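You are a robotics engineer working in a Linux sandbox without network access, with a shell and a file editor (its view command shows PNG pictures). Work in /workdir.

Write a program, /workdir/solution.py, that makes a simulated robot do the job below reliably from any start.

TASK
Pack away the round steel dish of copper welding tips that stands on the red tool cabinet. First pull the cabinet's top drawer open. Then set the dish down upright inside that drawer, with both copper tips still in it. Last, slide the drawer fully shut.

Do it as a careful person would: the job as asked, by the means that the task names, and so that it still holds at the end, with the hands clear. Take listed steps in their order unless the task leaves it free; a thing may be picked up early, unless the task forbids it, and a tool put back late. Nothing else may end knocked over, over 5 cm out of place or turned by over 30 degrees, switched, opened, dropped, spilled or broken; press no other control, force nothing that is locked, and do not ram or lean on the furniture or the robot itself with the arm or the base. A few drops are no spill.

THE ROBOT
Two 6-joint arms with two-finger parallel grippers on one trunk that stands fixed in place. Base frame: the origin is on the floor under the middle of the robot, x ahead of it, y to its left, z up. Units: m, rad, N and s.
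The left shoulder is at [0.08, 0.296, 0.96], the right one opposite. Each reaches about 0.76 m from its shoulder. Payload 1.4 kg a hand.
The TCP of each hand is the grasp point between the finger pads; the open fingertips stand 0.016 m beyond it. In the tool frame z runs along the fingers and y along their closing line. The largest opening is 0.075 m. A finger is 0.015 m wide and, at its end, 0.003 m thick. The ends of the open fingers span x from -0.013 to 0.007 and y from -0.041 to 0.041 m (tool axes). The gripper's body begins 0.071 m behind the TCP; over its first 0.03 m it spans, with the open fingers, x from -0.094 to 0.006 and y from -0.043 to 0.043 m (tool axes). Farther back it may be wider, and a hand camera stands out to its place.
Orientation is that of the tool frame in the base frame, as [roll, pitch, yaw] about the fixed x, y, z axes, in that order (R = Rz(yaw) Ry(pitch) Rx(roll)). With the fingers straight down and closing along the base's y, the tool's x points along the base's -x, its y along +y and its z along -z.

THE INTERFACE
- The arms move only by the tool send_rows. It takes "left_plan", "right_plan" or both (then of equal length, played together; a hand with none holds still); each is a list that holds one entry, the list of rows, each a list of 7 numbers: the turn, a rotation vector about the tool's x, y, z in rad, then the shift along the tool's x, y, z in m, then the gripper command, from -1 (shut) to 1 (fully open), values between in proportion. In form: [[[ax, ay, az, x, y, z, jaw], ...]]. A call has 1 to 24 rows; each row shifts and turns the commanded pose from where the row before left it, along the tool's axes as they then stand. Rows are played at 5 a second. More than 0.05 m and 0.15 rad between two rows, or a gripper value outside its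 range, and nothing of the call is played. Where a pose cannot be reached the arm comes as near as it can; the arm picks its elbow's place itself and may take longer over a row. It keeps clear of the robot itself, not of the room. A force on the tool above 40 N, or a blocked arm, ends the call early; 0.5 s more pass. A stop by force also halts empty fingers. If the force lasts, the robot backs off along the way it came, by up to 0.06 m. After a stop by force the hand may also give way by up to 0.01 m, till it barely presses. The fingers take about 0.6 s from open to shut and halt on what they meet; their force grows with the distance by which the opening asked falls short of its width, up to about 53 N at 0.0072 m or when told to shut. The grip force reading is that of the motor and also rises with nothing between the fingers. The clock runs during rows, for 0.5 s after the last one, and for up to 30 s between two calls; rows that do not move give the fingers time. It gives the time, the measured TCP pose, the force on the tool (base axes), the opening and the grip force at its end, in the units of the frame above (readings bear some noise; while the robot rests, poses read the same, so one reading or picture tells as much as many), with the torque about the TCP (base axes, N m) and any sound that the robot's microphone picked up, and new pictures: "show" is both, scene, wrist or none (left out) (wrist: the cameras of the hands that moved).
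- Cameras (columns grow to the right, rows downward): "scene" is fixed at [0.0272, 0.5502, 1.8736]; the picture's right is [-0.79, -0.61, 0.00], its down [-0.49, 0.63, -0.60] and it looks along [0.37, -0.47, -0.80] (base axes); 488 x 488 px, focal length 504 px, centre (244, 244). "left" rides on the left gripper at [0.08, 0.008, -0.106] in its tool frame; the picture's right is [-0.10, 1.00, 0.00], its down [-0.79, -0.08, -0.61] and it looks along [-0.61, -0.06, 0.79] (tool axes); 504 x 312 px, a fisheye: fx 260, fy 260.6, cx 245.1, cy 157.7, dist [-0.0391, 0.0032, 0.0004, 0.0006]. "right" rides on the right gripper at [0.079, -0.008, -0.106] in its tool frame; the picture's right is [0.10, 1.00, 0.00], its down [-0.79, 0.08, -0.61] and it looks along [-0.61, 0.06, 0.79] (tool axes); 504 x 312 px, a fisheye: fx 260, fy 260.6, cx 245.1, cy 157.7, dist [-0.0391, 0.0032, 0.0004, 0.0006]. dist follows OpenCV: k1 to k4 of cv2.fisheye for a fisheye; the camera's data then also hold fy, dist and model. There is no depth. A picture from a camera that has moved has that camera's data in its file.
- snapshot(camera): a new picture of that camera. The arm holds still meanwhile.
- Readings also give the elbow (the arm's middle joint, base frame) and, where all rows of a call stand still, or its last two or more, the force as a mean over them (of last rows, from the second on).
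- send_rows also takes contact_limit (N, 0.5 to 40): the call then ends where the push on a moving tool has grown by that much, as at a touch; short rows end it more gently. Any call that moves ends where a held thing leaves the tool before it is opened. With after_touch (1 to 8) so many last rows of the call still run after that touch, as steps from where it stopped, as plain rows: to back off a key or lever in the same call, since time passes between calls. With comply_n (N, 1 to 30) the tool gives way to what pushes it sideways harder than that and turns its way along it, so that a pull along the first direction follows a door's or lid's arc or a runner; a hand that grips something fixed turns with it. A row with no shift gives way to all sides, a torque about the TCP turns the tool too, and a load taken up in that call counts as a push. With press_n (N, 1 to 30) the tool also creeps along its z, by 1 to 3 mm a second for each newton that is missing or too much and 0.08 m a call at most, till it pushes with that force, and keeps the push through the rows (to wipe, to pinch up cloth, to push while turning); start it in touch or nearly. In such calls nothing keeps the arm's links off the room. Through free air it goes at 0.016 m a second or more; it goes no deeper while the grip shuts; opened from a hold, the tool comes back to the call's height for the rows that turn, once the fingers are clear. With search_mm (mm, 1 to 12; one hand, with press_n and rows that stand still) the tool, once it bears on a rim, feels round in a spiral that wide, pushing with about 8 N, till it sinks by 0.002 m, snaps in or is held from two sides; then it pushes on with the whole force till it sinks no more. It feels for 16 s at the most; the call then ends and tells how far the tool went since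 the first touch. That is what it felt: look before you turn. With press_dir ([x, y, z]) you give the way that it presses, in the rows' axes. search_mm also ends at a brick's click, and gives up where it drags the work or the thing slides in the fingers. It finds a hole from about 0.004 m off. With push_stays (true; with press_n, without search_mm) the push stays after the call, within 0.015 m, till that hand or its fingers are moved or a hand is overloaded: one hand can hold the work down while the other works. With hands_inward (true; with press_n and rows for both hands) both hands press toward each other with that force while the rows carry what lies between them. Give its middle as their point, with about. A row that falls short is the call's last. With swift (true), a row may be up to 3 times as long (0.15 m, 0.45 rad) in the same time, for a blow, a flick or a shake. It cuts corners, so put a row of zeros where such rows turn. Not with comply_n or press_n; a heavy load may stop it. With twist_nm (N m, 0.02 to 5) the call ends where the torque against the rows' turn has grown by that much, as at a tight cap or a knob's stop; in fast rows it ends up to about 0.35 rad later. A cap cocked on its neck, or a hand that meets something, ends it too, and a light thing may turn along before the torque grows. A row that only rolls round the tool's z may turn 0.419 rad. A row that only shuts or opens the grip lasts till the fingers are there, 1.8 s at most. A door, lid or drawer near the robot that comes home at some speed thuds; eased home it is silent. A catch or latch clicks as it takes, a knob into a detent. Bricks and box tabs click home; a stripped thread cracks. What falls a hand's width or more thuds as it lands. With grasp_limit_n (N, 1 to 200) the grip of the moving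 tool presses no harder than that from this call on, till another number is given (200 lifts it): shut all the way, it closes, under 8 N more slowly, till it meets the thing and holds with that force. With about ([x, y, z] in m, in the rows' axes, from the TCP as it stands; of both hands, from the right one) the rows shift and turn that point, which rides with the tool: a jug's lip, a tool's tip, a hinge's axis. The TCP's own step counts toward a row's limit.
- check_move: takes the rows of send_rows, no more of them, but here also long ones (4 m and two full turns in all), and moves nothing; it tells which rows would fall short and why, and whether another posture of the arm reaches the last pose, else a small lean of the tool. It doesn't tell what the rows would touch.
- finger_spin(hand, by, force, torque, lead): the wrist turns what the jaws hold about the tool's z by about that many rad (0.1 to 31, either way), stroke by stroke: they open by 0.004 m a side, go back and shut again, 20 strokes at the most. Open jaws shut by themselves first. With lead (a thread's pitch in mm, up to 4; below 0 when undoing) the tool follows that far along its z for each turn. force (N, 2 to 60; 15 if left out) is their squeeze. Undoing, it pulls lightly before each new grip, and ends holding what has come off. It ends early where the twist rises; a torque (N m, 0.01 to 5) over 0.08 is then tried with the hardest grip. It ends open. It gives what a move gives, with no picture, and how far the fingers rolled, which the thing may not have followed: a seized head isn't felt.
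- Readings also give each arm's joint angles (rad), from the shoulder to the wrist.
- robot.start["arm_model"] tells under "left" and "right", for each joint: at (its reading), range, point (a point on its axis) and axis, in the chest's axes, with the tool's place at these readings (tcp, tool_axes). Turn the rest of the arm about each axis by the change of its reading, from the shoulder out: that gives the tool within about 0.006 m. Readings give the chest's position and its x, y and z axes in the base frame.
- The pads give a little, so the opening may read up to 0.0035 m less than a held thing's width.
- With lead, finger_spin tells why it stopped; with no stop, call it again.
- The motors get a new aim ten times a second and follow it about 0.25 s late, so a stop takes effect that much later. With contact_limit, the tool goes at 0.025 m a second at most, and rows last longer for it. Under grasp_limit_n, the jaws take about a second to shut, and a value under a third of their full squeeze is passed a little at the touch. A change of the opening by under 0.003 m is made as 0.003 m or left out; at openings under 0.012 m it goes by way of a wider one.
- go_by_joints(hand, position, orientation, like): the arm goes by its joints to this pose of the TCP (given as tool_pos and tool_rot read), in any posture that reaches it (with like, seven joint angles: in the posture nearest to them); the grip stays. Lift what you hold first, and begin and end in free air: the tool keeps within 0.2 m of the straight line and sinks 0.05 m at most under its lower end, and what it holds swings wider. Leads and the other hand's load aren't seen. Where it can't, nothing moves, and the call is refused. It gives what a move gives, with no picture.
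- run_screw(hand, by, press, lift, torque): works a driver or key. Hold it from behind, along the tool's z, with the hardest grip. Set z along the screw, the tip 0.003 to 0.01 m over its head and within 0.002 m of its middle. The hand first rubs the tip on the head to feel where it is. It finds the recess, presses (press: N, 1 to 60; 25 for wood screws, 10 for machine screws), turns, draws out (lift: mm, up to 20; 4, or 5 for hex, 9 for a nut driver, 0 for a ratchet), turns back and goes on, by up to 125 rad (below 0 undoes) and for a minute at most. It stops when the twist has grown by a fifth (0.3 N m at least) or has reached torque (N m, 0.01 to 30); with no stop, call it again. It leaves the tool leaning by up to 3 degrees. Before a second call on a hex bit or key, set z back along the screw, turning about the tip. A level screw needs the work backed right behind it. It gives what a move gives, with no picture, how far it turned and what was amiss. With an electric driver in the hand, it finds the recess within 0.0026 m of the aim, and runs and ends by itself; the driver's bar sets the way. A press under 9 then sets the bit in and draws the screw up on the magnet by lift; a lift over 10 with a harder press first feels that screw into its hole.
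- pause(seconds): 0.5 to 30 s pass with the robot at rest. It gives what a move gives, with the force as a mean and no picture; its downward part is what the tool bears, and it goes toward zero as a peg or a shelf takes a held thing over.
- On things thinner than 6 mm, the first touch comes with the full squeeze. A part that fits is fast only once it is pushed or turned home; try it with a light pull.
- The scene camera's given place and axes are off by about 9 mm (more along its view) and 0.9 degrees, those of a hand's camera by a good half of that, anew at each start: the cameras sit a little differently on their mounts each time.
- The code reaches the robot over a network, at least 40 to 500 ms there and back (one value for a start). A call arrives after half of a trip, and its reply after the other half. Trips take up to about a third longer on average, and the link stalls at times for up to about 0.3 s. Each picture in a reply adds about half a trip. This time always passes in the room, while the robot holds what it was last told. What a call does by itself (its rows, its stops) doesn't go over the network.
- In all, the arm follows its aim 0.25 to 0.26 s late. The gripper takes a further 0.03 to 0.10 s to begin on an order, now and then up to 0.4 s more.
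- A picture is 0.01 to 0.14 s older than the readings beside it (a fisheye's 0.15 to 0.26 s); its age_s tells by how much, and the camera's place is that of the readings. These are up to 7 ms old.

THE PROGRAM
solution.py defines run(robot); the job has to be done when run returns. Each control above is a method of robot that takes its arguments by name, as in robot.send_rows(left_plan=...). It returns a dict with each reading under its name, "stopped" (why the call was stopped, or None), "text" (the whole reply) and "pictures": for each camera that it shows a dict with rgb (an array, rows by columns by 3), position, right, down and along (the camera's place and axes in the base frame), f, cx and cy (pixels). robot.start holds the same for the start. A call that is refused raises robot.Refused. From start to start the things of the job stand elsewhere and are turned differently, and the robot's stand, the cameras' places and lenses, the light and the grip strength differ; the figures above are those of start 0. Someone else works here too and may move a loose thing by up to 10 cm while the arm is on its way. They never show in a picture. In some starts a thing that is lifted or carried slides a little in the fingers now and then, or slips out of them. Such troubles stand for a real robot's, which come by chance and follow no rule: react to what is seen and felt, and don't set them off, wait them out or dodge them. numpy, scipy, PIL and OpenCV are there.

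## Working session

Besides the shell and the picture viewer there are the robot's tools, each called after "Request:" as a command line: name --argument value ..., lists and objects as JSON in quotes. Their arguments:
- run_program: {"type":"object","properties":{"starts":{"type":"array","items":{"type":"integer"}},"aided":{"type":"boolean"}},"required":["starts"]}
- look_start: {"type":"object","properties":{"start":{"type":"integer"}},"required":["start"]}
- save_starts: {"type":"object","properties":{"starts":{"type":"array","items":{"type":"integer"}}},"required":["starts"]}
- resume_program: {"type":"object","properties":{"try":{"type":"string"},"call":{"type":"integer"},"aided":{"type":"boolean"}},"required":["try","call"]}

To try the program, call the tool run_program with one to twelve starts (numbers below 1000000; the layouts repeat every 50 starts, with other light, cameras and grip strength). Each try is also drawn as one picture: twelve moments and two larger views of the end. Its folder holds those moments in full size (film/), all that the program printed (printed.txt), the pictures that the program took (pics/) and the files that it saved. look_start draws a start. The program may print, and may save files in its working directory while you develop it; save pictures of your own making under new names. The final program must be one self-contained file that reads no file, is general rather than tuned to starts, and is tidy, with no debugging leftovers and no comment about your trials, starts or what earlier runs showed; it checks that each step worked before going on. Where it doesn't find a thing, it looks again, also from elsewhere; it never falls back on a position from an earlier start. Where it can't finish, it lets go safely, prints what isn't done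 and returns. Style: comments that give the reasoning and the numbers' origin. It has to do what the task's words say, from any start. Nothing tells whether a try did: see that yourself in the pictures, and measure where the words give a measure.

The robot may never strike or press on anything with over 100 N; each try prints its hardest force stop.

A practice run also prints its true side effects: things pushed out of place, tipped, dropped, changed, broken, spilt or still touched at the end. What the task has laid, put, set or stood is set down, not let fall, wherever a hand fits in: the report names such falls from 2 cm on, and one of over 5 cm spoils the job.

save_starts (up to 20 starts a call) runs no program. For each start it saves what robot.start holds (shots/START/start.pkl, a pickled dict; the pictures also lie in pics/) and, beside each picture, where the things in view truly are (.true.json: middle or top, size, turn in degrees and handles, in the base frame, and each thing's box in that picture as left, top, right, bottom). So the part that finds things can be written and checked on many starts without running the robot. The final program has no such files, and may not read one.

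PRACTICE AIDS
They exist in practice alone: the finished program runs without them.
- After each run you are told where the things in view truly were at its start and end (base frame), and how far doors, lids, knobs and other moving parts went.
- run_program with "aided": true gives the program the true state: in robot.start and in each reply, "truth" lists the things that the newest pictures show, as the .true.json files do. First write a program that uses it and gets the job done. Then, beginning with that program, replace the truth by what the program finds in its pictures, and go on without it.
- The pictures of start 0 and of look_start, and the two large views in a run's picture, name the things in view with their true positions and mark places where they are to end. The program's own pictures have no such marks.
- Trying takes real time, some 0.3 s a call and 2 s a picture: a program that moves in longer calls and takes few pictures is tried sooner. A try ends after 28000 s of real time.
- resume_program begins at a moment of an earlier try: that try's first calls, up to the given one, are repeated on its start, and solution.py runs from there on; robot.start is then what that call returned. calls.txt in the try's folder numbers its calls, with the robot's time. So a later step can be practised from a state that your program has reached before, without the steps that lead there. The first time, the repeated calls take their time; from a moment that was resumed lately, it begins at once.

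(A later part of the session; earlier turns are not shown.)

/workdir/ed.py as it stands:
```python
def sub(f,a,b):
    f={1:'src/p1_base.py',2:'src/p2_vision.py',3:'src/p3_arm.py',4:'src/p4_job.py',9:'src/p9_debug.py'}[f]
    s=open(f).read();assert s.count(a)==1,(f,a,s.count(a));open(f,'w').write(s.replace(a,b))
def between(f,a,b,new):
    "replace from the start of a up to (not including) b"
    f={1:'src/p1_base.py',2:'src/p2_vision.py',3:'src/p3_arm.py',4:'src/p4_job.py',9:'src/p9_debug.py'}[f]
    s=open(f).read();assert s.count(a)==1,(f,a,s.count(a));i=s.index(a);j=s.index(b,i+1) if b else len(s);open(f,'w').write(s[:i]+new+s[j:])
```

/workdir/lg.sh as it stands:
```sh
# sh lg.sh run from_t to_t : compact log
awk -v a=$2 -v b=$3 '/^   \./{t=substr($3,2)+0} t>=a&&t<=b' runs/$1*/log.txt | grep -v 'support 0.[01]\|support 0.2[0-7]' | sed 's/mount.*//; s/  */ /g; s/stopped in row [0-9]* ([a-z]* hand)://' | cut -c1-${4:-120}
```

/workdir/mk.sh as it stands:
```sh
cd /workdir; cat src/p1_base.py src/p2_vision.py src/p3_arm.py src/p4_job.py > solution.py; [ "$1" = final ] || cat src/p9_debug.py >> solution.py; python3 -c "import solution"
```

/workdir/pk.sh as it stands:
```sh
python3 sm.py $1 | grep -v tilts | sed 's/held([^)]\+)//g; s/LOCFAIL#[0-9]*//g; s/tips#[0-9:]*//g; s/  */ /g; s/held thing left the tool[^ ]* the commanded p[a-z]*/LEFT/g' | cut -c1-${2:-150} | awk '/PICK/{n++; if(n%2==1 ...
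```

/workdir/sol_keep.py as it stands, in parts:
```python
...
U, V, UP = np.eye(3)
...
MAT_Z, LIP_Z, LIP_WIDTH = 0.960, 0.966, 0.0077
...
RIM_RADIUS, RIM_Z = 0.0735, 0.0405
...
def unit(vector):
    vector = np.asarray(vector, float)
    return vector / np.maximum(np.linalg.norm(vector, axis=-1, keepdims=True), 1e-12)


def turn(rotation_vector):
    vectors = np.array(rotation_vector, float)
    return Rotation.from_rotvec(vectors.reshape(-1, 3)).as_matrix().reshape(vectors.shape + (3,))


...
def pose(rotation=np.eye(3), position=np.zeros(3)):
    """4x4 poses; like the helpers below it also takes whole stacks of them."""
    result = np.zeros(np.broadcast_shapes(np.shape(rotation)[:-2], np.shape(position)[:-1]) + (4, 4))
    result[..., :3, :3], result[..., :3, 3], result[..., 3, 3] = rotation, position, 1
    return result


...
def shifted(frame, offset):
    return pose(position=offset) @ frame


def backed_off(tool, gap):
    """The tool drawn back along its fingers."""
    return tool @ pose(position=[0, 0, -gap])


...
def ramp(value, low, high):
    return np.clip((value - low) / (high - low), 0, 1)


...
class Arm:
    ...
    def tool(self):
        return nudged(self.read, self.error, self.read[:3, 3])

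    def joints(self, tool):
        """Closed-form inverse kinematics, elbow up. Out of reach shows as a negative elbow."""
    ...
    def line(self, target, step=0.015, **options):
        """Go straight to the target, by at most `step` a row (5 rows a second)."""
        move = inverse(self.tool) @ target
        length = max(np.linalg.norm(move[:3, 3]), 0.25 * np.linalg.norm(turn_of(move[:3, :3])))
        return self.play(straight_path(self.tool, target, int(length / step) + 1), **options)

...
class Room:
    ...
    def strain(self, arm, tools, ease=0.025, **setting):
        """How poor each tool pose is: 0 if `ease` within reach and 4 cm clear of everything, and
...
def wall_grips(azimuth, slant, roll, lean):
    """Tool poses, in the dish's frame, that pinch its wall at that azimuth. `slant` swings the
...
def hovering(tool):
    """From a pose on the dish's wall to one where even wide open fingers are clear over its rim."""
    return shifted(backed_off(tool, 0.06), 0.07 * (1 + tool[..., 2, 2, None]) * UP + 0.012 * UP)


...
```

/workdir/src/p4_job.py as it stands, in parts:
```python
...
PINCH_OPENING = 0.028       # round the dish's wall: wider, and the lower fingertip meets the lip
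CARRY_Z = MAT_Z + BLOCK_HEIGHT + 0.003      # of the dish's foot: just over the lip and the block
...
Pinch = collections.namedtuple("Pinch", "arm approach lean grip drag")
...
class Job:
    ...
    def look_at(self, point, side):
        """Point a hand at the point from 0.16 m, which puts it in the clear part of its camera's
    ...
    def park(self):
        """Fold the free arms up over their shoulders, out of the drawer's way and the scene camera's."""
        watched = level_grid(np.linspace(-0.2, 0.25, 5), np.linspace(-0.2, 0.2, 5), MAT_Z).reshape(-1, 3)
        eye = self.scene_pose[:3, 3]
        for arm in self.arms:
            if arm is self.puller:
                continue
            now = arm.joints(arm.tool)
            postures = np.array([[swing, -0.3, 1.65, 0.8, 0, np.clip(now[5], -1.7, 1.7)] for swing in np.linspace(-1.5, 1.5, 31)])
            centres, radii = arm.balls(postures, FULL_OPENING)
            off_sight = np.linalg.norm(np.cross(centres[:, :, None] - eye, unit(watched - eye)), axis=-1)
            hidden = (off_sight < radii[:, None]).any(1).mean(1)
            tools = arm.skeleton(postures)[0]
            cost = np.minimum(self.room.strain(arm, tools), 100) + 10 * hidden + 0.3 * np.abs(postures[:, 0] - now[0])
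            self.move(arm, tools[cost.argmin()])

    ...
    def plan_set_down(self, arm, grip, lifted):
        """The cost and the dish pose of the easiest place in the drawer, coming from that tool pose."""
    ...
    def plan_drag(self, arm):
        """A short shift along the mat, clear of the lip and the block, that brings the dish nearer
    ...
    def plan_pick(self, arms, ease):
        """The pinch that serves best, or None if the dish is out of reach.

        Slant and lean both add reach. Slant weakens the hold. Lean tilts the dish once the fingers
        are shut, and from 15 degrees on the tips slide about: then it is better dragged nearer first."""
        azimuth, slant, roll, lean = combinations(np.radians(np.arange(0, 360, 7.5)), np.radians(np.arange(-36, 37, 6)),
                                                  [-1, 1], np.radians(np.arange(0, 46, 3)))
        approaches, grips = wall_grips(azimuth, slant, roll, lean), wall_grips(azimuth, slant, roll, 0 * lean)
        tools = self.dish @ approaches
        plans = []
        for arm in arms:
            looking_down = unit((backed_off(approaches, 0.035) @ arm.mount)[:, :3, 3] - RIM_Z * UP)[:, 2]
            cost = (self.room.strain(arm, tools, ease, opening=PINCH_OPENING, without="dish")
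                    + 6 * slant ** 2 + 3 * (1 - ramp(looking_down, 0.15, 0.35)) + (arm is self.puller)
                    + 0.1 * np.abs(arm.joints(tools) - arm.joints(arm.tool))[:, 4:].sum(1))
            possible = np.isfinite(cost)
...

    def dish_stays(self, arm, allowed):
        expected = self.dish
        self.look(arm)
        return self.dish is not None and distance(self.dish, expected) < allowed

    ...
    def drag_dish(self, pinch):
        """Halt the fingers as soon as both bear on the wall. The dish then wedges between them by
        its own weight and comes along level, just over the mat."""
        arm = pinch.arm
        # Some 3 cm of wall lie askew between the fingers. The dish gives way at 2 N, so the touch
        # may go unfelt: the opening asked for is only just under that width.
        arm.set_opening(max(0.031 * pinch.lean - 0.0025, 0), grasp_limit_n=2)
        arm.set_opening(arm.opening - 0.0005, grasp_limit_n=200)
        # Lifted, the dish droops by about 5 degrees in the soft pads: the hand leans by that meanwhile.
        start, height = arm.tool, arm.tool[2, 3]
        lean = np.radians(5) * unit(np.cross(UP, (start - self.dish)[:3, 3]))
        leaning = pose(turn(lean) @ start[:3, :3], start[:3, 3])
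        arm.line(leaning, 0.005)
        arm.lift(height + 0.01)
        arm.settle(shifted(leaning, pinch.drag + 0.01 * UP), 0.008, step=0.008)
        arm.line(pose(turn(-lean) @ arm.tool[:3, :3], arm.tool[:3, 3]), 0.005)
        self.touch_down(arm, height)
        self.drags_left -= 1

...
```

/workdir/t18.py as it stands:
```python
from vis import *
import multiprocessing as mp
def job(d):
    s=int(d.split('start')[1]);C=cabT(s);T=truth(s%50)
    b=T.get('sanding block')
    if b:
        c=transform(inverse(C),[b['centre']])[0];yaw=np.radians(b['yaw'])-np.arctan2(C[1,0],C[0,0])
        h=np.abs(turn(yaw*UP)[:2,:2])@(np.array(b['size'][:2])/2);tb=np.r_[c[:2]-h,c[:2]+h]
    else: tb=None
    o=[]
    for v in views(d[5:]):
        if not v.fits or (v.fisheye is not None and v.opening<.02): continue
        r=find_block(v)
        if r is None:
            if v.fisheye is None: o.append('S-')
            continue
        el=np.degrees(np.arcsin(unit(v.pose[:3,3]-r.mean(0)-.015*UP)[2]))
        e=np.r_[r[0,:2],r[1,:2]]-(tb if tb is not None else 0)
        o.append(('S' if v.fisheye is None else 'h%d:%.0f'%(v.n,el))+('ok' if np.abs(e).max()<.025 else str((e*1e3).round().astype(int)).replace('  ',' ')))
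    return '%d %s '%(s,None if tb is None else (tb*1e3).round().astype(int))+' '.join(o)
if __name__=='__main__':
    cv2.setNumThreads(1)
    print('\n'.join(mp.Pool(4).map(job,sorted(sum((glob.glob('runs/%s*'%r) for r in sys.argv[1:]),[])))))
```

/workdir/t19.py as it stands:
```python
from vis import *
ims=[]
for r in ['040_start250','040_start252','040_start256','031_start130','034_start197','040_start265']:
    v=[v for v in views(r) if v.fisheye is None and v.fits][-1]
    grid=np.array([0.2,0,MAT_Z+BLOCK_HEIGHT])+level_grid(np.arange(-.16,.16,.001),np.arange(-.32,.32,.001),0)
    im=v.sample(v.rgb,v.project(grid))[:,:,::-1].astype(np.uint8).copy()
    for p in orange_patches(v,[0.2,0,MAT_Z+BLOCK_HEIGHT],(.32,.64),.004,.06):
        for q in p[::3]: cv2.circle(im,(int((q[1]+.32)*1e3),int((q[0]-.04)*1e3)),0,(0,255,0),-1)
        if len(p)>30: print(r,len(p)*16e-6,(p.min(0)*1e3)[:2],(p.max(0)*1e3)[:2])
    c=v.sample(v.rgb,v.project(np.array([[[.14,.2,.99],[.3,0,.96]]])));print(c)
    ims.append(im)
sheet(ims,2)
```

Request:
run_program --starts '[291,292,294,295,296,298,299,304,309,314]'

```text
start 291: the program ran to its end; ended at 133 s after 74 calls; force stops 0; side effects: none; picture: runs/052_start291/film.png
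truly, at the start (base frame, m): top tool cabinet drawer middle [0.673, 0.206, 0.872], slid to 0.0 (shut 0.0, open 0.375); steel parts dish middle [0.631, 0.175, 0.981], turned -45.0 degrees; sanding block middle [0.516, 0.332, 0.975], turned 45.0 degrees; new contact tip middle [0.617, 0.19, 0.977], turned -45.0 degrees; new contact tip middle [0.645, 0.161, 0.977], turned -45.0 degrees; second tool cabinet drawer middle [0.673, 0.206, 0.779], slid to 0.0 (shut 0.0, open 0.375); ink pad middle [0.864, 0.31, 0.966], turned -45.0 degrees; third tool cabinet drawer middle [0.673, 0.206, 0.685], slid to 0.0 (shut 0.0, open 0.375); vice handle middle [0.698, -0.603, 0.928], turned to 0.0 degrees (shut 0.0, open 8640.0)
truly, at the end (base frame, m): top tool cabinet drawer middle [0.673, 0.206, 0.872], slid to 0.0 (shut 0.0, open 0.375); steel parts dish middle [0.678, 0.213, 0.873], turned -65.0 degrees; sanding block middle [0.516, 0.332, 0.975], turned 45.0 degrees; new contact tip middle [0.669, 0.231, 0.87], turned -66.0 degrees; new contact tip middle [0.684, 0.196, 0.87], turned -66.0 degrees; second tool cabinet drawer middle [0.673, 0.206, 0.779], slid to 0.0 (shut 0.0, open 0.375)
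truly, parts that move: top tool cabinet drawer slides from 0 (shut) to 375 (open) mm: 0 at the start, 0 to 260.1 on the way, 0 at the end; second tool cabinet drawer slides from 0 (shut) to 375 (open) mm: 0 at the start, 0 to 0 on the way, 0 at the end; third tool cabinet drawer slides from 0 (shut) to 375 (open) mm: 0 at the start, 0 to 0 on the way, 0 at the end; vice handle turns from 0 (shut) to 8640 (open) degrees: 0 at the start, 0 to 0 on the way, 0 at the end; fourth tool cabinet drawer slides from 0 (shut) to 375 (open) mm: 0 at the start, 0 to 0 on the way, 0 at the end
Done: the dish stands in the shut top drawer with both tips in it.

start 292: the simulator could not run this start; take another

start 294: the program ran to its end; ended at 133 s after 64 calls; force stops 0; side effects: none; picture: runs/052_start294/film.png
truly, at the start (base frame, m): top tool cabinet drawer middle [0.673, 0.206, 0.872], slid to 0.0 (shut 0.0, open 0.375); steel parts dish middle [0.6, 0.206, 0.981], turned -45.0 degrees; sanding block middle [0.516, 0.332, 0.975], turned 45.0 degrees; new contact tip middle [0.586, 0.22, 0.977], turned -45.0 degrees; new contact tip middle [0.614, 0.192, 0.977], turned -45.0 degrees; second tool cabinet drawer middle [0.673, 0.206, 0.779], slid to 0.0 (shut 0.0, open 0.375); ink pad middle [0.834, 0.34, 0.966], turned -45.0 degrees; third tool cabinet drawer middle [0.673, 0.206, 0.685], slid to 0.0 (shut 0.0, open 0.375); vice handle middle [0.698, -0.603, 0.928], turned to 0.0 degrees (shut 0.0, open 8640.0); rubber stamp middle [0.94, 0.262, 0.999], turned -45.0 degrees
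truly, at the end (base frame, m): top tool cabinet drawer middle [0.673, 0.206, 0.872], slid to 0.0 (shut 0.0, open 0.375); steel parts dish middle [0.679, 0.214, 0.873], turned -68.0 degrees; sanding block middle [0.516, 0.332, 0.975], turned 45.0 degrees; new contact tip middle [0.672, 0.233, 0.87], turned -68.0 degrees; new contact tip middle [0.687, 0.196, 0.87], turned -68.0 degrees
truly, parts that move: top tool cabinet drawer slides from 0 (shut) to 375 (open) mm: 0 at the start, 0 to 255.8 on the way, 0 at the end; second tool cabinet drawer slides from 0 (shut) to 375 (open) mm: 0 at the start, 0 to 0 on the way, 0 at the end; third tool cabinet drawer slides from 0 (shut) to 375 (open) mm: 0 at the start, 0 to 0 on the way, 0 at the end; vice handle turns from 0 (shut) to 8640 (open) degrees: 0 at the start, 0 to 0 on the way, 0 at the end; fourth tool cabinet drawer slides from 0 (shut) to 375 (open) mm: 0 at the start, 0 to 0 on the way, 0 at the end
Done: the dish stands in the shut top drawer with both tips in it.

start 295: the program ran to its end; ended at 115 s after 69 calls; force stops 0; side effects: none; picture: runs/052_start295/film.png
truly, at the start (base frame, m): top tool cabinet drawer middle [0.673, 0.206, 0.872], slid to 0.0 (shut 0.0, open 0.375); steel parts dish middle [0.585, 0.221, 0.981], turned -45.0 degrees; sanding block middle [0.516, 0.332, 0.975], turned 45.0 degrees; new contact tip middle [0.571, 0.235, 0.977], turned -45.0 degrees; new contact tip middle [0.6, 0.206, 0.977], turned -45.0 degrees; second tool cabinet drawer middle [0.673, 0.206, 0.779], slid to 0.0 (shut 0.0, open 0.375); ink pad middle [0.819, 0.355, 0.966], turned -45.0 degrees; third tool cabinet drawer middle [0.673, 0.206, 0.685], slid to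 0.0 (shut 0.0, open 0.375); vice handle middle [0.698, -0.603, 0.928], turned to 0.0 degrees (shut 0.0, open 8640.0); rubber stamp middle [0.925, 0.277, 0.999], turned -45.0 degrees
truly, at the end (base frame, m): top tool cabinet drawer middle [0.673, 0.206, 0.872], slid to 0.0 (shut 0.0, open 0.375); steel parts dish middle [0.686, 0.212, 0.873], turned -62.0 degrees; sanding block middle [0.516, 0.332, 0.975], turned 45.0 degrees; new contact tip middle [0.679, 0.229, 0.87], turned -61.0 degrees; new contact tip middle [0.702, 0.195, 0.87], turned -52.0 degrees
truly, parts that move: top tool cabinet drawer slides from 0 (shut) to 375 (open) mm: 0 at the start, 0 to 260.6 on the way, 0 at the end; second tool cabinet drawer slides from 0 (shut) to 375 (open) mm: 0 at the start, 0 to 0 on the way, 0 at the end; third tool cabinet drawer slides from 0 (shut) to 375 (open) mm: 0 at the start, 0 to 0 on the way, 0 at the end; vice handle turns from 0 (shut) to 8640 (open) degrees: 0 at the start, 0 to 0 on the way, 0 at the end; fourth tool cabinet drawer slides from 0 (shut) to 375 (open) mm: 0 at the start, 0 to 0 on the way, 0 at the end
Done: the dish stands in the shut top drawer with both tips in it.

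start 296: the program ran to its end; ended at 125 s after 71 calls; force stops 0; side effects: none; picture: runs/052_start296/film.png
truly, at the start (base frame, m): top tool cabinet drawer middle [0.673, 0.206, 0.872], slid to 0.0 (shut 0.0, open 0.375); steel parts dish middle [0.624, 0.182, 0.981], turned -45.0 degrees; sanding block middle [0.516, 0.332, 0.975], turned 45.0 degrees; new contact tip middle [0.61, 0.196, 0.977], turned -45.0 degrees; new contact tip middle [0.639, 0.168, 0.977], turned -45.0 degrees; second tool cabinet drawer middle [0.673, 0.206, 0.779], slid to 0.0 (shut 0.0, open 0.375); ink pad middle [0.858, 0.316, 0.966], turned -45.0 degrees; third tool cabinet drawer middle [0.673, 0.206, 0.685], slid to 0.0 (shut 0.0, open 0.375); vice handle middle [0.698, -0.603, 0.928], turned to 0.0 degrees (shut 0.0, open 8640.0)
truly, at the end (base frame, m): top tool cabinet drawer middle [0.673, 0.206, 0.872], slid to 0.0 (shut 0.0, open 0.375); steel parts dish middle [0.718, 0.179, 0.873], turned -63.0 degrees; sanding block middle [0.516, 0.332, 0.975], turned 45.0 degrees; new contact tip middle [0.709, 0.195, 0.87], turned -66.0 degrees; new contact tip middle [0.725, 0.159, 0.87], turned -66.0 degrees
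truly, parts that move: top tool cabinet drawer slides from 0 (shut) to 375 (open) mm: 0 at the start, 0 to 268 on the way, 0 at the end; second tool cabinet drawer slides from 0 (shut) to 375 (open) mm: 0 at the start, 0 to 0 on the way, 0 at the end; third tool cabinet drawer slides from 0 (shut) to 375 (open) mm: 0 at the start, 0 to 0 on the way, 0 at the end; vice handle turns from 0 (shut) to 8640 (open) degrees: 0 at the start, 0 to 0 on the way, 0 at the end; fourth tool cabinet drawer slides from 0 (shut) to 375 (open) mm: 0 at the start, 0 to 0 on the way, 0 at the end
Done: the dish stands in the shut top drawer with both tips in it.

start 298: the program ran to its end; ended at 139 s after 71 calls; force stops 0; side effects: none; picture: runs/052_start298/film.png
truly, at the start (base frame, m): top tool cabinet drawer middle [0.673, 0.206, 0.872], slid to 0.0 (shut 0.0, open 0.375); steel parts dish middle [0.6, 0.206, 0.981], turned -45.0 degrees; sanding block middle [0.516, 0.332, 0.975], turned 45.0 degrees; new contact tip middle [0.586, 0.22, 0.977], turned -45.0 degrees; new contact tip middle [0.614, 0.192, 0.977], turned -45.0 degrees; second tool cabinet drawer middle [0.673, 0.206, 0.779], slid to 0.0 (shut 0.0, open 0.375); ink pad middle [0.834, 0.34, 0.966], turned -45.0 degrees; third tool cabinet drawer middle [0.673, 0.206, 0.685], slid to 0.0 (shut 0.0, open 0.375); vice handle middle [0.698, -0.603, 0.928], turned to 0.0 degrees (shut 0.0, open 8640.0)
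truly, at the end (base frame, m): top tool cabinet drawer middle [0.673, 0.206, 0.872], slid to 0.0 (shut 0.0, open 0.375); steel parts dish middle [0.681, 0.21, 0.873], turned -64.0 degrees; sanding block middle [0.516, 0.332, 0.975], turned 45.0 degrees; new contact tip middle [0.672, 0.228, 0.87], turned -64.0 degrees; new contact tip middle [0.689, 0.192, 0.87], turned -64.0 degrees; second tool cabinet drawer middle [0.673, 0.206, 0.779], slid to 0.0 (shut 0.0, open 0.375)
truly, parts that move: top tool cabinet drawer slides from 0 (shut) to 375 (open) mm: 0 at the start, 0 to 257.6 on the way, 0 at the end; second tool cabinet drawer slides from 0 (shut) to 375 (open) mm: 0 at the start, 0 to 0 on the way, 0 at the end; third tool cabinet drawer slides from 0 (shut) to 375 (open) mm: 0 at the start, 0 to 0 on the way, 0 at the end; vice handle turns from 0 (shut) to 8640 (open) degrees: 0 at the start, 0 to 0 on the way, 0 at the end; fourth tool cabinet drawer slides from 0 (shut) to 375 (open) mm: 0 at the start, 0 to 0 on the way, 0 at the end
Done: the dish stands in the shut top drawer with both tips in it.

start 299: the program ran to its end; ended at 115 s after 62 calls; force stops 0; side effects: none; picture: runs/052_start299/film.png
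truly, at the start (base frame, m): top tool cabinet drawer middle [0.673, 0.206, 0.872], slid to 0.0 (shut 0.0, open 0.375); steel parts dish middle [0.585, 0.221, 0.981], turned -45.0 degrees; sanding block middle [0.516, 0.332, 0.975], turned 45.0 degrees; new contact tip middle [0.571, 0.235, 0.977], turned -45.0 degrees; new contact tip middle [0.6, 0.206, 0.977], turned -45.0 degrees; second tool cabinet drawer middle [0.673, 0.206, 0.779], slid to 0.0 (shut 0.0, open 0.375); ink pad middle [0.819, 0.355, 0.966], turned -45.0 degrees; third tool cabinet drawer middle [0.673, 0.206, 0.685], slid to 0.0 (shut 0.0, open 0.375); vice handle middle [0.698, -0.603, 0.928], turned to 0.0 degrees (shut 0.0, open 8640.0); rubber stamp middle [0.925, 0.277, 0.999], turned -45.0 degrees
truly, at the end (base frame, m): top tool cabinet drawer middle [0.673, 0.206, 0.872], slid to 0.0 (shut 0.0, open 0.375); steel parts dish middle [0.69, 0.211, 0.873], turned -72.0 degrees; sanding block middle [0.516, 0.332, 0.975], turned 45.0 degrees; vice handle middle [0.698, -0.603, 0.928], turned to 0.0 degrees (shut 0.0, open 8640.0); new contact tip middle [0.684, 0.23, 0.87], turned -73.0 degrees; new contact tip middle [0.696, 0.192, 0.87], turned -73.0 degrees
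truly, parts that move: top tool cabinet drawer slides from 0 (shut) to 375 (open) mm: 0 at the start, 0 to 271.6 on the way, 0 at the end; second tool cabinet drawer slides from 0 (shut) to 375 (open) mm: 0 at the start, 0 to 0 on the way, 0 at the end; third tool cabinet drawer slides from 0 (shut) to 375 (open) mm: 0 at the start, 0 to 0 on the way, 0 at the end; vice handle turns from 0 (shut) to 8640 (open) degrees: 0 at the start, 0 to 0 on the way, 0 at the end; fourth tool cabinet drawer slides from 0 (shut) to 375 (open) mm: 0 at the start, 0 to 0 on the way, 0 at the end
Done: the dish stands in the shut top drawer with both tips in it.

start 304: the program ran to its end; ended at 201 s after 107 calls; force stops 0; side effects: none; picture: runs/052_start304/film.png
truly, at the start (base frame, m): top tool cabinet drawer middle [0.743, 0.206, 0.872], slid to 0.0 (shut 0.0, open 0.375); steel parts dish middle [0.772, 0.105, 0.981], turned -45.0 degrees; sanding block middle [0.587, 0.332, 0.975], turned 45.0 degrees; parts bin middle [0.297, 0.65, 0.86], turned -49.0 degrees
truly, at the end (base frame, m): top tool cabinet drawer middle [0.743, 0.206, 0.872], slid to 0.0 (shut 0.0, open 0.375); steel parts dish middle [0.761, 0.221, 0.873], turned -64.0 degrees; sanding block middle [0.587, 0.332, 0.975], turned 45.0 degrees; new contact tip middle [0.751, 0.24, 0.869], turned -66.0 degrees
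truly, parts that move: top tool cabinet drawer slides from 0 (shut) to 375 (open) mm: 0 at the start, 0 to 271.7 on the way, 0 at the end; second tool cabinet drawer slides from 0 (shut) to 375 (open) mm: 0 at the start, 0 to 0 on the way, 0 at the end; third tool cabinet drawer slides from 0 (shut) to 375 (open) mm: 0 at the start, 0 to 0 on the way, 0 at the end; fourth tool cabinet drawer slides from 0 (shut) to 375 (open) mm: 0 at the start, 0 to 0 on the way, 0 at the end
Done: the dish stands in the shut top drawer with both tips in it.

start 309: the program ran to its end; ended at 245 s after 167 calls; force stops 0; side effects: none; picture: runs/052_start309/film.png
truly, at the start (base frame, m): top tool cabinet drawer middle [0.814, 0.206, 0.872], slid to 0.0 (shut 0.0, open 0.375); steel parts dish middle [0.787, 0.161, 0.981], turned -45.0 degrees; parts bin middle [0.368, 0.65, 0.86], turned -49.0 degrees; sanding block middle [0.658, 0.332, 0.975], turned 45.0 degrees
truly, at the end (base frame, m): top tool cabinet drawer middle [0.814, 0.206, 0.872], slid to -0.0 (shut 0.0, open 0.375); steel parts dish middle [0.771, 0.272, 0.873], turned -49.0 degrees; sanding block middle [0.658, 0.332, 0.975], turned 45.0 degrees; new contact tip middle [0.739, 0.294, 0.869], turned -57.0 degrees; new contact tip middle [0.741, 0.265, 0.869], turned -91.0 degrees
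truly, parts that move: top tool cabinet drawer slides from 0 (shut) to 375 (open) mm: 0 at the start, 0 to 269.1 on the way, -0 at the end; second tool cabinet drawer slides from 0 (shut) to 375 (open) mm: 0 at the start, 0 to 0 on the way, 0 at the end; third tool cabinet drawer slides from 0 (shut) to 375 (open) mm: 0 at the start, 0 to 0 on the way, 0 at the end; fourth tool cabinet drawer slides from 0 (shut) to 375 (open) mm: 0 at the start, 0 to 0 on the way, 0 at the end
Done: the dish stands in the shut top drawer with both tips in it.

start 314: the program ran to its end; ended at 201 s after 137 calls; force stops 0; side effects: none; picture: runs/052_start314/film.png
truly, at the start (base frame, m): top tool cabinet drawer middle [0.814, 0.206, 0.872], slid to 0.0 (shut 0.0, open 0.375); steel parts dish middle [0.768, 0.18, 0.981], turned -45.0 degrees; parts bin middle [0.368, 0.65, 0.86], turned -49.0 degrees; sanding block middle [0.658, 0.332, 0.975], turned 45.0 degrees
truly, at the end (base frame, m): top tool cabinet drawer middle [0.814, 0.206, 0.872], slid to -0.0 (shut 0.0, open 0.375); steel parts dish middle [0.799, 0.243, 0.873], turned -61.0 degrees; sanding block middle [0.658, 0.332, 0.975], turned 45.0 degrees
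truly, parts that move: top tool cabinet drawer slides from 0 (shut) to 375 (open) mm: 0 at the start, 0 to 269.4 on the way, -0 at the end; second tool cabinet drawer slides from 0 (shut) to 375 (open) mm: 0 at the start, 0 to 0 on the way, 0 at the end; third tool cabinet drawer slides from 0 (shut) to 375 (open) mm: 0 at the start, 0 to 0 on the way, 0 at the end; fourth tool cabinet drawer slides from 0 (shut) to 375 (open) mm: 0 at the start, 0 to 0 on the way, 0 at the end
Done: the dish stands in the shut top drawer with both tips in it.
```

```bash
cd /workdir && sh pk.sh 52
```

```text
052_start299 62 calls left az121 flare21 slant-2.4 roll-1 so-0.005 Done
052_start295 69 calls left az134 flare18 slant2.1 roll1 so0.008 Done
052_start304 107 calls left az106 flare48 slant-5 roll-1 DRAG[-17 136]  left az98 flare24 slant-14.7 roll-1 sup#12:0.29 so-0.007 Done
052_start296 71 calls so-0.005 sup#3:0.31  left az98 flare21 slant-14.3 roll-1 sup#8:0.28 so-0.006 Done
052_start294 64 calls left az134 flare18 slant2.1 roll1 so0.008 Done
052_start314 137 calls left az113 flare45 slant-4.7 roll-1 DRAG[-16 54] l t62[LEFT  left az113 flare42 slant-4.5 roll-1 DRAG[-12 50]  left az157 flare27 slant32.9 roll1 so-0.005 Done
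052_start291 74 calls left az98 flare21 slant-14.3 roll-1 sup#8:0.30 so-0.000 Done
052_start298 71 calls left az106 flare18 slant-8 roll-1 so0.001 Done
052_start309 167 calls left az106 flare51 slant-5.2 roll-1 DRAG[-16 45] l t61[LEFT  left az113 flare51 slant0.8 roll-1 DRAG[-22 45] l t102[LEFT  left az113 flare51 slant0.8 roll-1 DRAG[-25 40]  left az157 flare36 slant33.8 roll1 sup#20:0.31 so-0.003 Done
```

```bash
cd /workdir && sh lg.sh 052_start309 52 62 100 | grep -v '^fit\|^loc'; echo; sh lg.sh 052_start309 94 103 100 | grep -v '^fit\|^loc'; echo; sh lg.sh 052_start309 134 150 100 | grep -v '^fit\|^loc'; echo; sh lg.sh 052_start314 53 63 100 | grep -v '^fit\|^loc'; awk '$2>=52 && $2<=56' runs/052_start309/calls.txt; grep 'locate #9' runs/052_start309/log.txt runs/052_start314/log.txt
```

```text
 . l t53 d [0 0 0] at [ 79 78 1013] F [-1 0 0] w28.2 g0 sl 32 
 . l t54 d [ 12 -25 -22] at [ 93 55 989] F [-6 8 -2] w28.2 g0 sl 17 
 . l t55 d [-2 -2 1] at [ 91 52 991] F [-9 14 -4] w28.2 g0 sl 16 
 . l t56 d [0 0 0] at [ 91 52 990] F [ 2 -1 0] w16.6 g3 sl 15 
 . l t57 d [0 0 0] at [ 91 52 989] F [-2 4 0] w16.6 g3 sl 15 
 . l t59 d [0 0 0] at [ 92 52 988] F [-4 5 0] w17.0 g6 sl 32 
 . l t61 d [-1 2 31] at [ 89 54 995] F [0 1 0] w16.0 g0 sl 33 [' the held thing left the tool; the c
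 . l t62 d [-13 43 4] at [ 76 94 994] F [ 5 -8 1] w16.0 g0 sl 41 

 . l t94 d [0 0 0] at [ 78 67 1010] F [-1 2 1] w28.2 g0 sl 34 
 . l t95 d [ 10 -23 -17] at [ 86 45 989] F [-6 8 -2] w28.2 g0 sl 21 
 . l t96 d [1 0 4] at [ 88 43 993] F [-9 13 -3] w28.2 g0 sl 16 
 . l t98 d [0 0 0] at [ 88 42 992] F [ 1 -1 2] w15.7 g4 sl 17 
 . l t98 d [0 0 0] at [ 88 42 992] F [ 1 -1 1] w15.7 g4 sl 17 
 . l t100 d [0 0 0] at [ 88 44 991] F [ 3 -5 3] w16.0 g6 sl 33 
 . l t102 d [-1 2 30] at [ 86 45 997] F [0 0 0] w15.0 g0 sl 36 [' the held thing left the tool; the 
 . l t103 d [0 0 5] at [ 85 45 997] F [-3 4 -2] w15.0 g0 sl 36 

 . l t136 d [0 0 0] at [ 82 64 1012] F [0 2 1] w28.2 g0 sl 35 
 . l t137 d [ 10 -30 -20] at [ 93 33 991] F [-3 6 -1] w28.2 g0 sl 16 
 . l t138 d [0 0 0] at [ 92 33 990] F [-5 5 1] w19.5 g3 sl 16 
 . l t140 d [0 0 0] at [ 94 29 991] F [-4 7 -2] w19.2 g1 sl 16 
 . l t141 d [0 0 0] at [ 94 30 990] F [ 4 -6 2] w19.5 g3 sl 32 
 . l t142 d [-1 1 30] at [ 93 33 991] F [ 9 -12 -1] w19.8 g5 sl 33 
 . l t143 d [0 0 9] at [ 91 34 992] F [ 5 -8 -2] w19.8 g5 sl 33 
 . l t144 d [0 0 8] at [ 89 37 993] F [ 5 -7 -2] w19.8 g6 sl 34 
 . l t145 d [0 0 7] at [ 87 39 995] F [ 8 -11 -2] w19.8 g6 sl 34 
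 . l t146 d [-18 30 6] at [ 65 73 993] F [ 6 -8 -2] w19.8 g6 sl 53 
 . l t147 d [ 4 -4 7] at [ 66 72 995] F [ 2 -4 -2] w20.2 g7 sl 53 
 . l t149 d [0 0 0] at [ 65 73 1011] F [-5 8 -6] w20.2 g8 sl 52 
 . l t150 d [ 0 0 -10] at [ 66 72 1007] F [ 1 -1 0] w20.2 g7 sl 52 

 . l t53 d [0 0 0] at [ 70 92 1015] F [-2 6 -1] w27.4 g0 sl 34 
 . l t54 d [ 13 -22 -23] at [ 83 69 991] F [-6 10 -4] w27.4 g0 sl 24 
 . l t56 d [0 0 0] at [ 82 70 990] F [-3 5 1] w15.2 g4 sl 24 
 . l t56 d [0 0 0] at [ 82 70 991] F [-1 5 0] w15.2 g4 sl 24 
 . l t58 d [0 0 0] at [ 83 72 989] F [ 4 -8 5] w15.6 g5 sl 40 
 . l t60 d [-1 2 30] at [ 81 73 992] F [ 5 -8 -1] w15.6 g6 sl 43 
 . l t60 d [0 0 8] at [ 79 74 997] F [ 5 -6 -2] w15.2 g3 sl 43 
 . l t62 d [-13 49 4] at [ 75 85 1018] F [-1 0 0] w14.4 g0 sl 50 [' the held thing left the tool; th
 . l t63 d [0 0 0] at [ 73 85 1022] F [-7 12 -4] w14.4 g0 sl 37 
28 52.6 s send_rows
29 54.2 s send_rows
30 54.9 s send_rows
runs/052_start309/log.txt:locate #9 left True 93 rot [ 1.  -3.9 -1.9] pos [ 0 -4 -1] mount [-9.4 -0.6  8.8]
runs/052_start314/log.txt:locate #9 left True 112 rot [ 3.2 -0.6 -0.7] pos [  9  -1 -11] mount [-0.6  4.5 -2.3]
```

```bash
cd /workdir && python3 t18.py 052 051 042 | cut -c1-130; sed -i "s/for r in \[.*/for r in sys.argv[1:]:/" t19.py; python3 t19.py 052_start309 031_start124
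```

```text
252 [ 86 168 196 230] Sok Sok
260 [ 87 169 197 231] Sok Sok h7:43ok h8:44ok
266 [ 87 169 197 231] Sok Sok
268 [ 86 168 196 230] Sok Sok
270 [ 87 169 197 231] Sok Sok
285 [ 86 168 196 230] Sok Sok h16:42ok h17:41ok
286 [ 86 168 196 230] Sok Sok
287 [ 86 168 196 230] Sok Sok
288 [ 86 168 196 230] Sok Sok
289 None S[ 88 172 196 233]
290 [ 87 169 197 231] Sok Sok h7:79ok h8:84ok h9:80ok
150 [ 87 169 197 231] Sok Sok
213 [ 87 169 197 231] Sok Sok h12:88ok h13:82ok
217 [ 86 168 196 230] Sok Sok h11:43ok
252 [ 86 168 196 230] Sok Sok
302 [ 86 168 196 230] Sok Sok
317 [ 86 168 196 230] Sok Sok
291 [ 86 168 196 230] Sok Sok
294 [ 86 168 196 230] Sok Sok h7:43ok h8:42ok
295 [ 86 168 196 230] Sok Sok h7:41ok h8:41ok
296 [ 86 168 196 230] Sok Sok h7:77ok
298 [ 86 168 196 230] Sok Sok
299 [ 86 168 196 230] Sok Sok
304 [ 86 168 196 230] Sok Sok
309 [ 86 168 196 230] S- S-
314 [ 86 168 196 230] Sok Sok
052_start309 0.022799999999999997 [ 84. 164.] [272. 316.]
[[[213.8 166.8 115.6]
  [ 78.   75.2  68.2]]]
031_start124 0.00752 [ 56. 140.] [160. 232.]
031_start124 0.000496 [ 88. -92.] [104. -64.]
[[[115.4  84.5  58.2]
  [ 59.9  55.1  53.9]]]
```

View /workdir/pics/z.png

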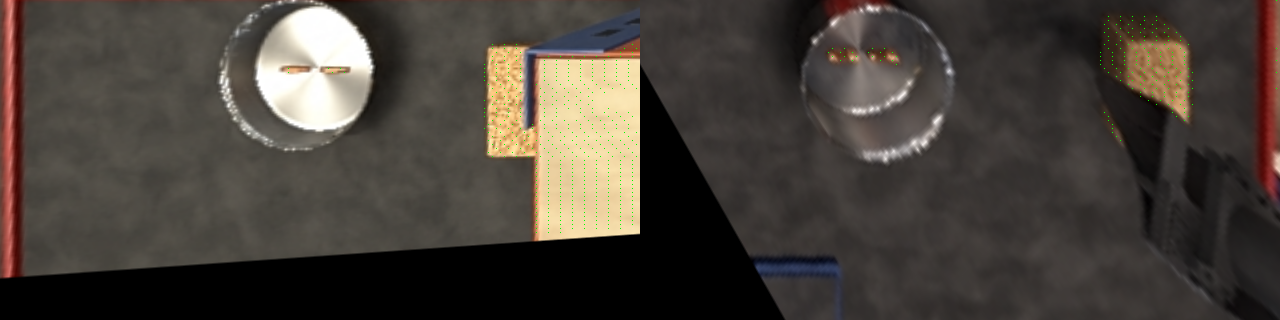

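```bash
cd /workdir && python3 - <<'E'
from ed import *
between(4,'''        approaches, grips = wall_grips(azimuth, slant, roll, lean), wall_grips''','    def dish_stays','''        grips = wall_grips(azimuth, slant, roll, 0 * lean)
        plans = []
        for arm, dragging in itertools.product(arms, (False, True)):
            drag = self.plan_drag(arm) if dragging and self.drags_left else None
            if dragging and drag is None:
                continue
            # A drag holds best with the bowl's lower corner on the outer pad, which takes 6 mm more depth.
            approaches = backed_off(wall_grips(azimuth, slant, roll, lean), -0.006 * dragging)
            tools = self.dish @ approaches
            looking_down = unit((backed_off(approaches, 0.035) @ arm.mount)[:, :3, 3] - RIM_Z * UP)[:, 2]
            cost = (self.room.strain(arm, tools, ease, opening=PINCH_OPENING, without="dish")
                    + 6 * slant ** 2 + (2 + 2 * lean ** 2 if dragging else 5 * lean + 40 * lean ** 2)
                    + 3 * (1 - ramp(looking_down, 0.15, 0.35)) + (arm is self.puller)
                    + 0.1 * np.abs(arm.joints(tools) - arm.joints(arm.tool))[:, 4:].sum(1))
            possible = np.isfinite(cost)
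            cost[possible] += self.room.strain(arm, hovering(tools[possible]), ease, without="dish") / 2
            if dragging:
                ends = shifted(tools[possible], drag + 0.01 * UP)
                cost[possible] += self.room.strain(arm, ends, ease, opening=0.02, without="dish") / 2
            for side in (-1, 1):
                for best in np.argsort(np.where(roll == side, cost, np.inf))[:3 if dragging else 12]:
                    lifted = shifted(tools[best], (CARRY_Z - MAT_Z) * UP)
                    plans.append((cost[best] + self.plan_set_down(arm, grips[best], lifted)[0],
                                  Pinch(arm, approaches[best], lean[best], grips[best], drag)))
        total, pinch = min(plans, key=lambda plan: plan[0])
        return pinch if np.isfinite(total) else None

''')
sub(4,"arm.line(pose(turn(-lean) @ arm.tool[:3, :3], arm.tool[:3, 3]), 0.005)","arm.line(pose(turn(-lean) @ arm.tool[:3, :3], [*arm.tool[:2, 3], height - 0.005]), 0.005)")
sub(4,'''                continue
            arm, pinch = pinch.arm''','''                continue
            if attempt == 0 and pinch.drag is not None and "block" not in self.room.loose:
                self.look_at(self.dish[:3, 3] + 0.15 * unit(pinch.drag), -U)      # it may lie in the way
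                continue
            arm, pinch = pinch.arm''')
E
sh mk.sh; cat t7.py; python3 t7.py 0 1 2 4 9 13 14 17 23 35 36 37 10 40 2>&1 | cut -c1-200
```

```text
# offline planning check on saved starts
import sys,time
from dev import *
src=open('solution.py').read();exec(src)
import builtins
print=lambda *a:None
class R: pass
for s in map(int,sys.argv[1:]):
    r=R();r.start=start(s);j=Job(r);t=time.time();j.survey()
    def mv(arm,target): arm.read=target
    j.room.travel=mv
    try:
        goal=j.travel_goal()
        j.park();a,g=j.plan_pull(goal);a.read=shifted(g,-goal*U);j.puller=a;j.room.opened=goal
        T=truth(s);P=lambda n:transform(inverse(cabT(s)),[T[n]['centre']])[0];j.dish=pose(position=P('steel parts dish')*[1,1,0]+MAT_Z*UP);B=j.room.loose.get('block');j.room.loose.setdefault('block',box((.08,.2),(.165,.235),(.96,.99)))
        o=[s,'goal %d'%(goal*1e3),a.side[0],_mm(j.dish[:2,3]),B if B is None else _mm(B[:,:2].T.ravel())]
        for k in range(3):
            p=j.plan_pick(j.arms,.012+.005*k)
            o+=['|',p.arm.side[0],' '.join(x for x in _gs(p.approach).split()[2:] if x[0]!='t').replace('.0',''),'sl%d'%_mm(slack(p.arm.joints(j.dish@p.approach)))]
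            if p.drag is None: break
            o+=['DRAG',_mm(p.drag[:2])];j.dish=shifted(j.dish,p.drag)
        builtins.print(*o)
    except Trouble as e: builtins.print(s,e)
0 goal 270 r [158 -49] None | l az127 flare42 slant-1.6 roll1 sl18 DRAG [-64 114] | l az157 flare18 slant14 roll1 sl17
1 goal 270 r [156 -50] [ 90 196 172 232] | r az164 flare54 slant-18.7 roll-1 sl9 DRAG [-61 -20] | r az151 flare30 slant-33.2 roll-1 sl7
2 goal 270 r [112   6] None | l az113 flare45 slant-5.1 roll-1 sl11 DRAG [-17  59] | l az157 flare30 slant21.3 roll1 sl20
4 goal 270 r [112 -92] [ 88 196 171 232] | l az106 flare51 slant0.8 roll-1 sl15 DRAG [-17 137] | l az157 flare18 slant25.9 roll1 sl15
9 goal 270 r [112 -13] [ 89 196 169 228] | l az113 flare51 slant0.8 roll-1 sl11 DRAG [-17  83] | l az157 flare30 slant21.3 roll1 sl19
13 goal 270 r [187 -50] [ 88 192 168 232] | l az113 flare54 slant-5.8 roll-1 sl10 DRAG [-83 115] | l az149 flare21 slant20.3 roll1 sl19
14 goal 270 r [112  14] [ 88 196 170 232] | l az113 flare48 slant1.1 roll-1 sl19 DRAG [-17  56] | l az157 flare27 slant32.9 roll1 sl19
17 goal 270 r [112  -4] [ 87 196 168 228] | l az113 flare48 slant-5.3 roll-1 sl10 DRAG [-17  69] | l az157 flare30 slant21.3 roll1 sl19
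23 goal 257 r [112 -95] [ 89 192 174 232] | l az119 flare39 slant-1.9 roll1 sl22 DRAG [-17 140] | l az98 flare18 slant-8 roll-1 sl25
35 goal 263 r [175 -50] [ 88 200 170 232] | l az127 flare39 slant-1.9 roll1 sl26 DRAG [-80 120] | l az106 flare18 slant-8 roll-1 sl37
36 goal 255 r [112 -91] [ 89 196 168 228] | l az127 flare36 slant4.2 roll1 sl21 DRAG [-17 141] | l az106 flare18 slant-8 roll-1 sl36
37 goal 259 r [143 -51] [ 88 196 178 232] | l az119 flare36 slant-2.1 roll1 sl25 DRAG [-48 126] | l az106 flare18 slant-8 roll-1 sl42
10 goal 270 r [112  76] [ 89 196 173 232] | l az149 flare24 slant14.7 roll1 sl19
40 goal 270 r [112  30] [ 89 196 167 228] | l az127 flare36 slant-2.1 roll1 sl19 DRAG [-17  35] | l az149 flare24 slant20.6 roll1 sl18
```

```bash
cd /workdir && python3 - <<'E'
from ed import *
sub(4,"(2 + 2 * lean ** 2 if dragging","(2.7 + 2 * lean ** 2 if dragging")
sub(4,"max(0.031 * pinch.lean - 0.0025, 0)","0.029 * pinch.lean")
sub(4,"Some 3 cm of wall lie askew between the fingers.","The wall, 31 mm high, lies askew between the fingers.")
E
sh mk.sh; python3 t7.py 35 36 37 40 2>&1 | cut -c1-200
```

```text
35 goal 263 r [175 -50] [ 88 200 170 232] | l az127 flare39 slant-1.9 roll1 sl26 DRAG [-80 120] | l az106 flare18 slant-8 roll-1 sl37
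36 goal 255 r [112 -91] [ 89 196 168 228] | l az127 flare36 slant4.2 roll1 sl21 DRAG [-17 141] | l az106 flare18 slant-8 roll-1 sl36
37 goal 259 r [143 -51] [ 88 196 178 232] | l az149 flare27 slant26.9 roll1 sl19
40 goal 270 r [112  30] [ 89 196 167 228] | l az127 flare36 slant-2.1 roll1 sl19 DRAG [-17  35] | l az149 flare24 slant20.6 roll1 sl18
```

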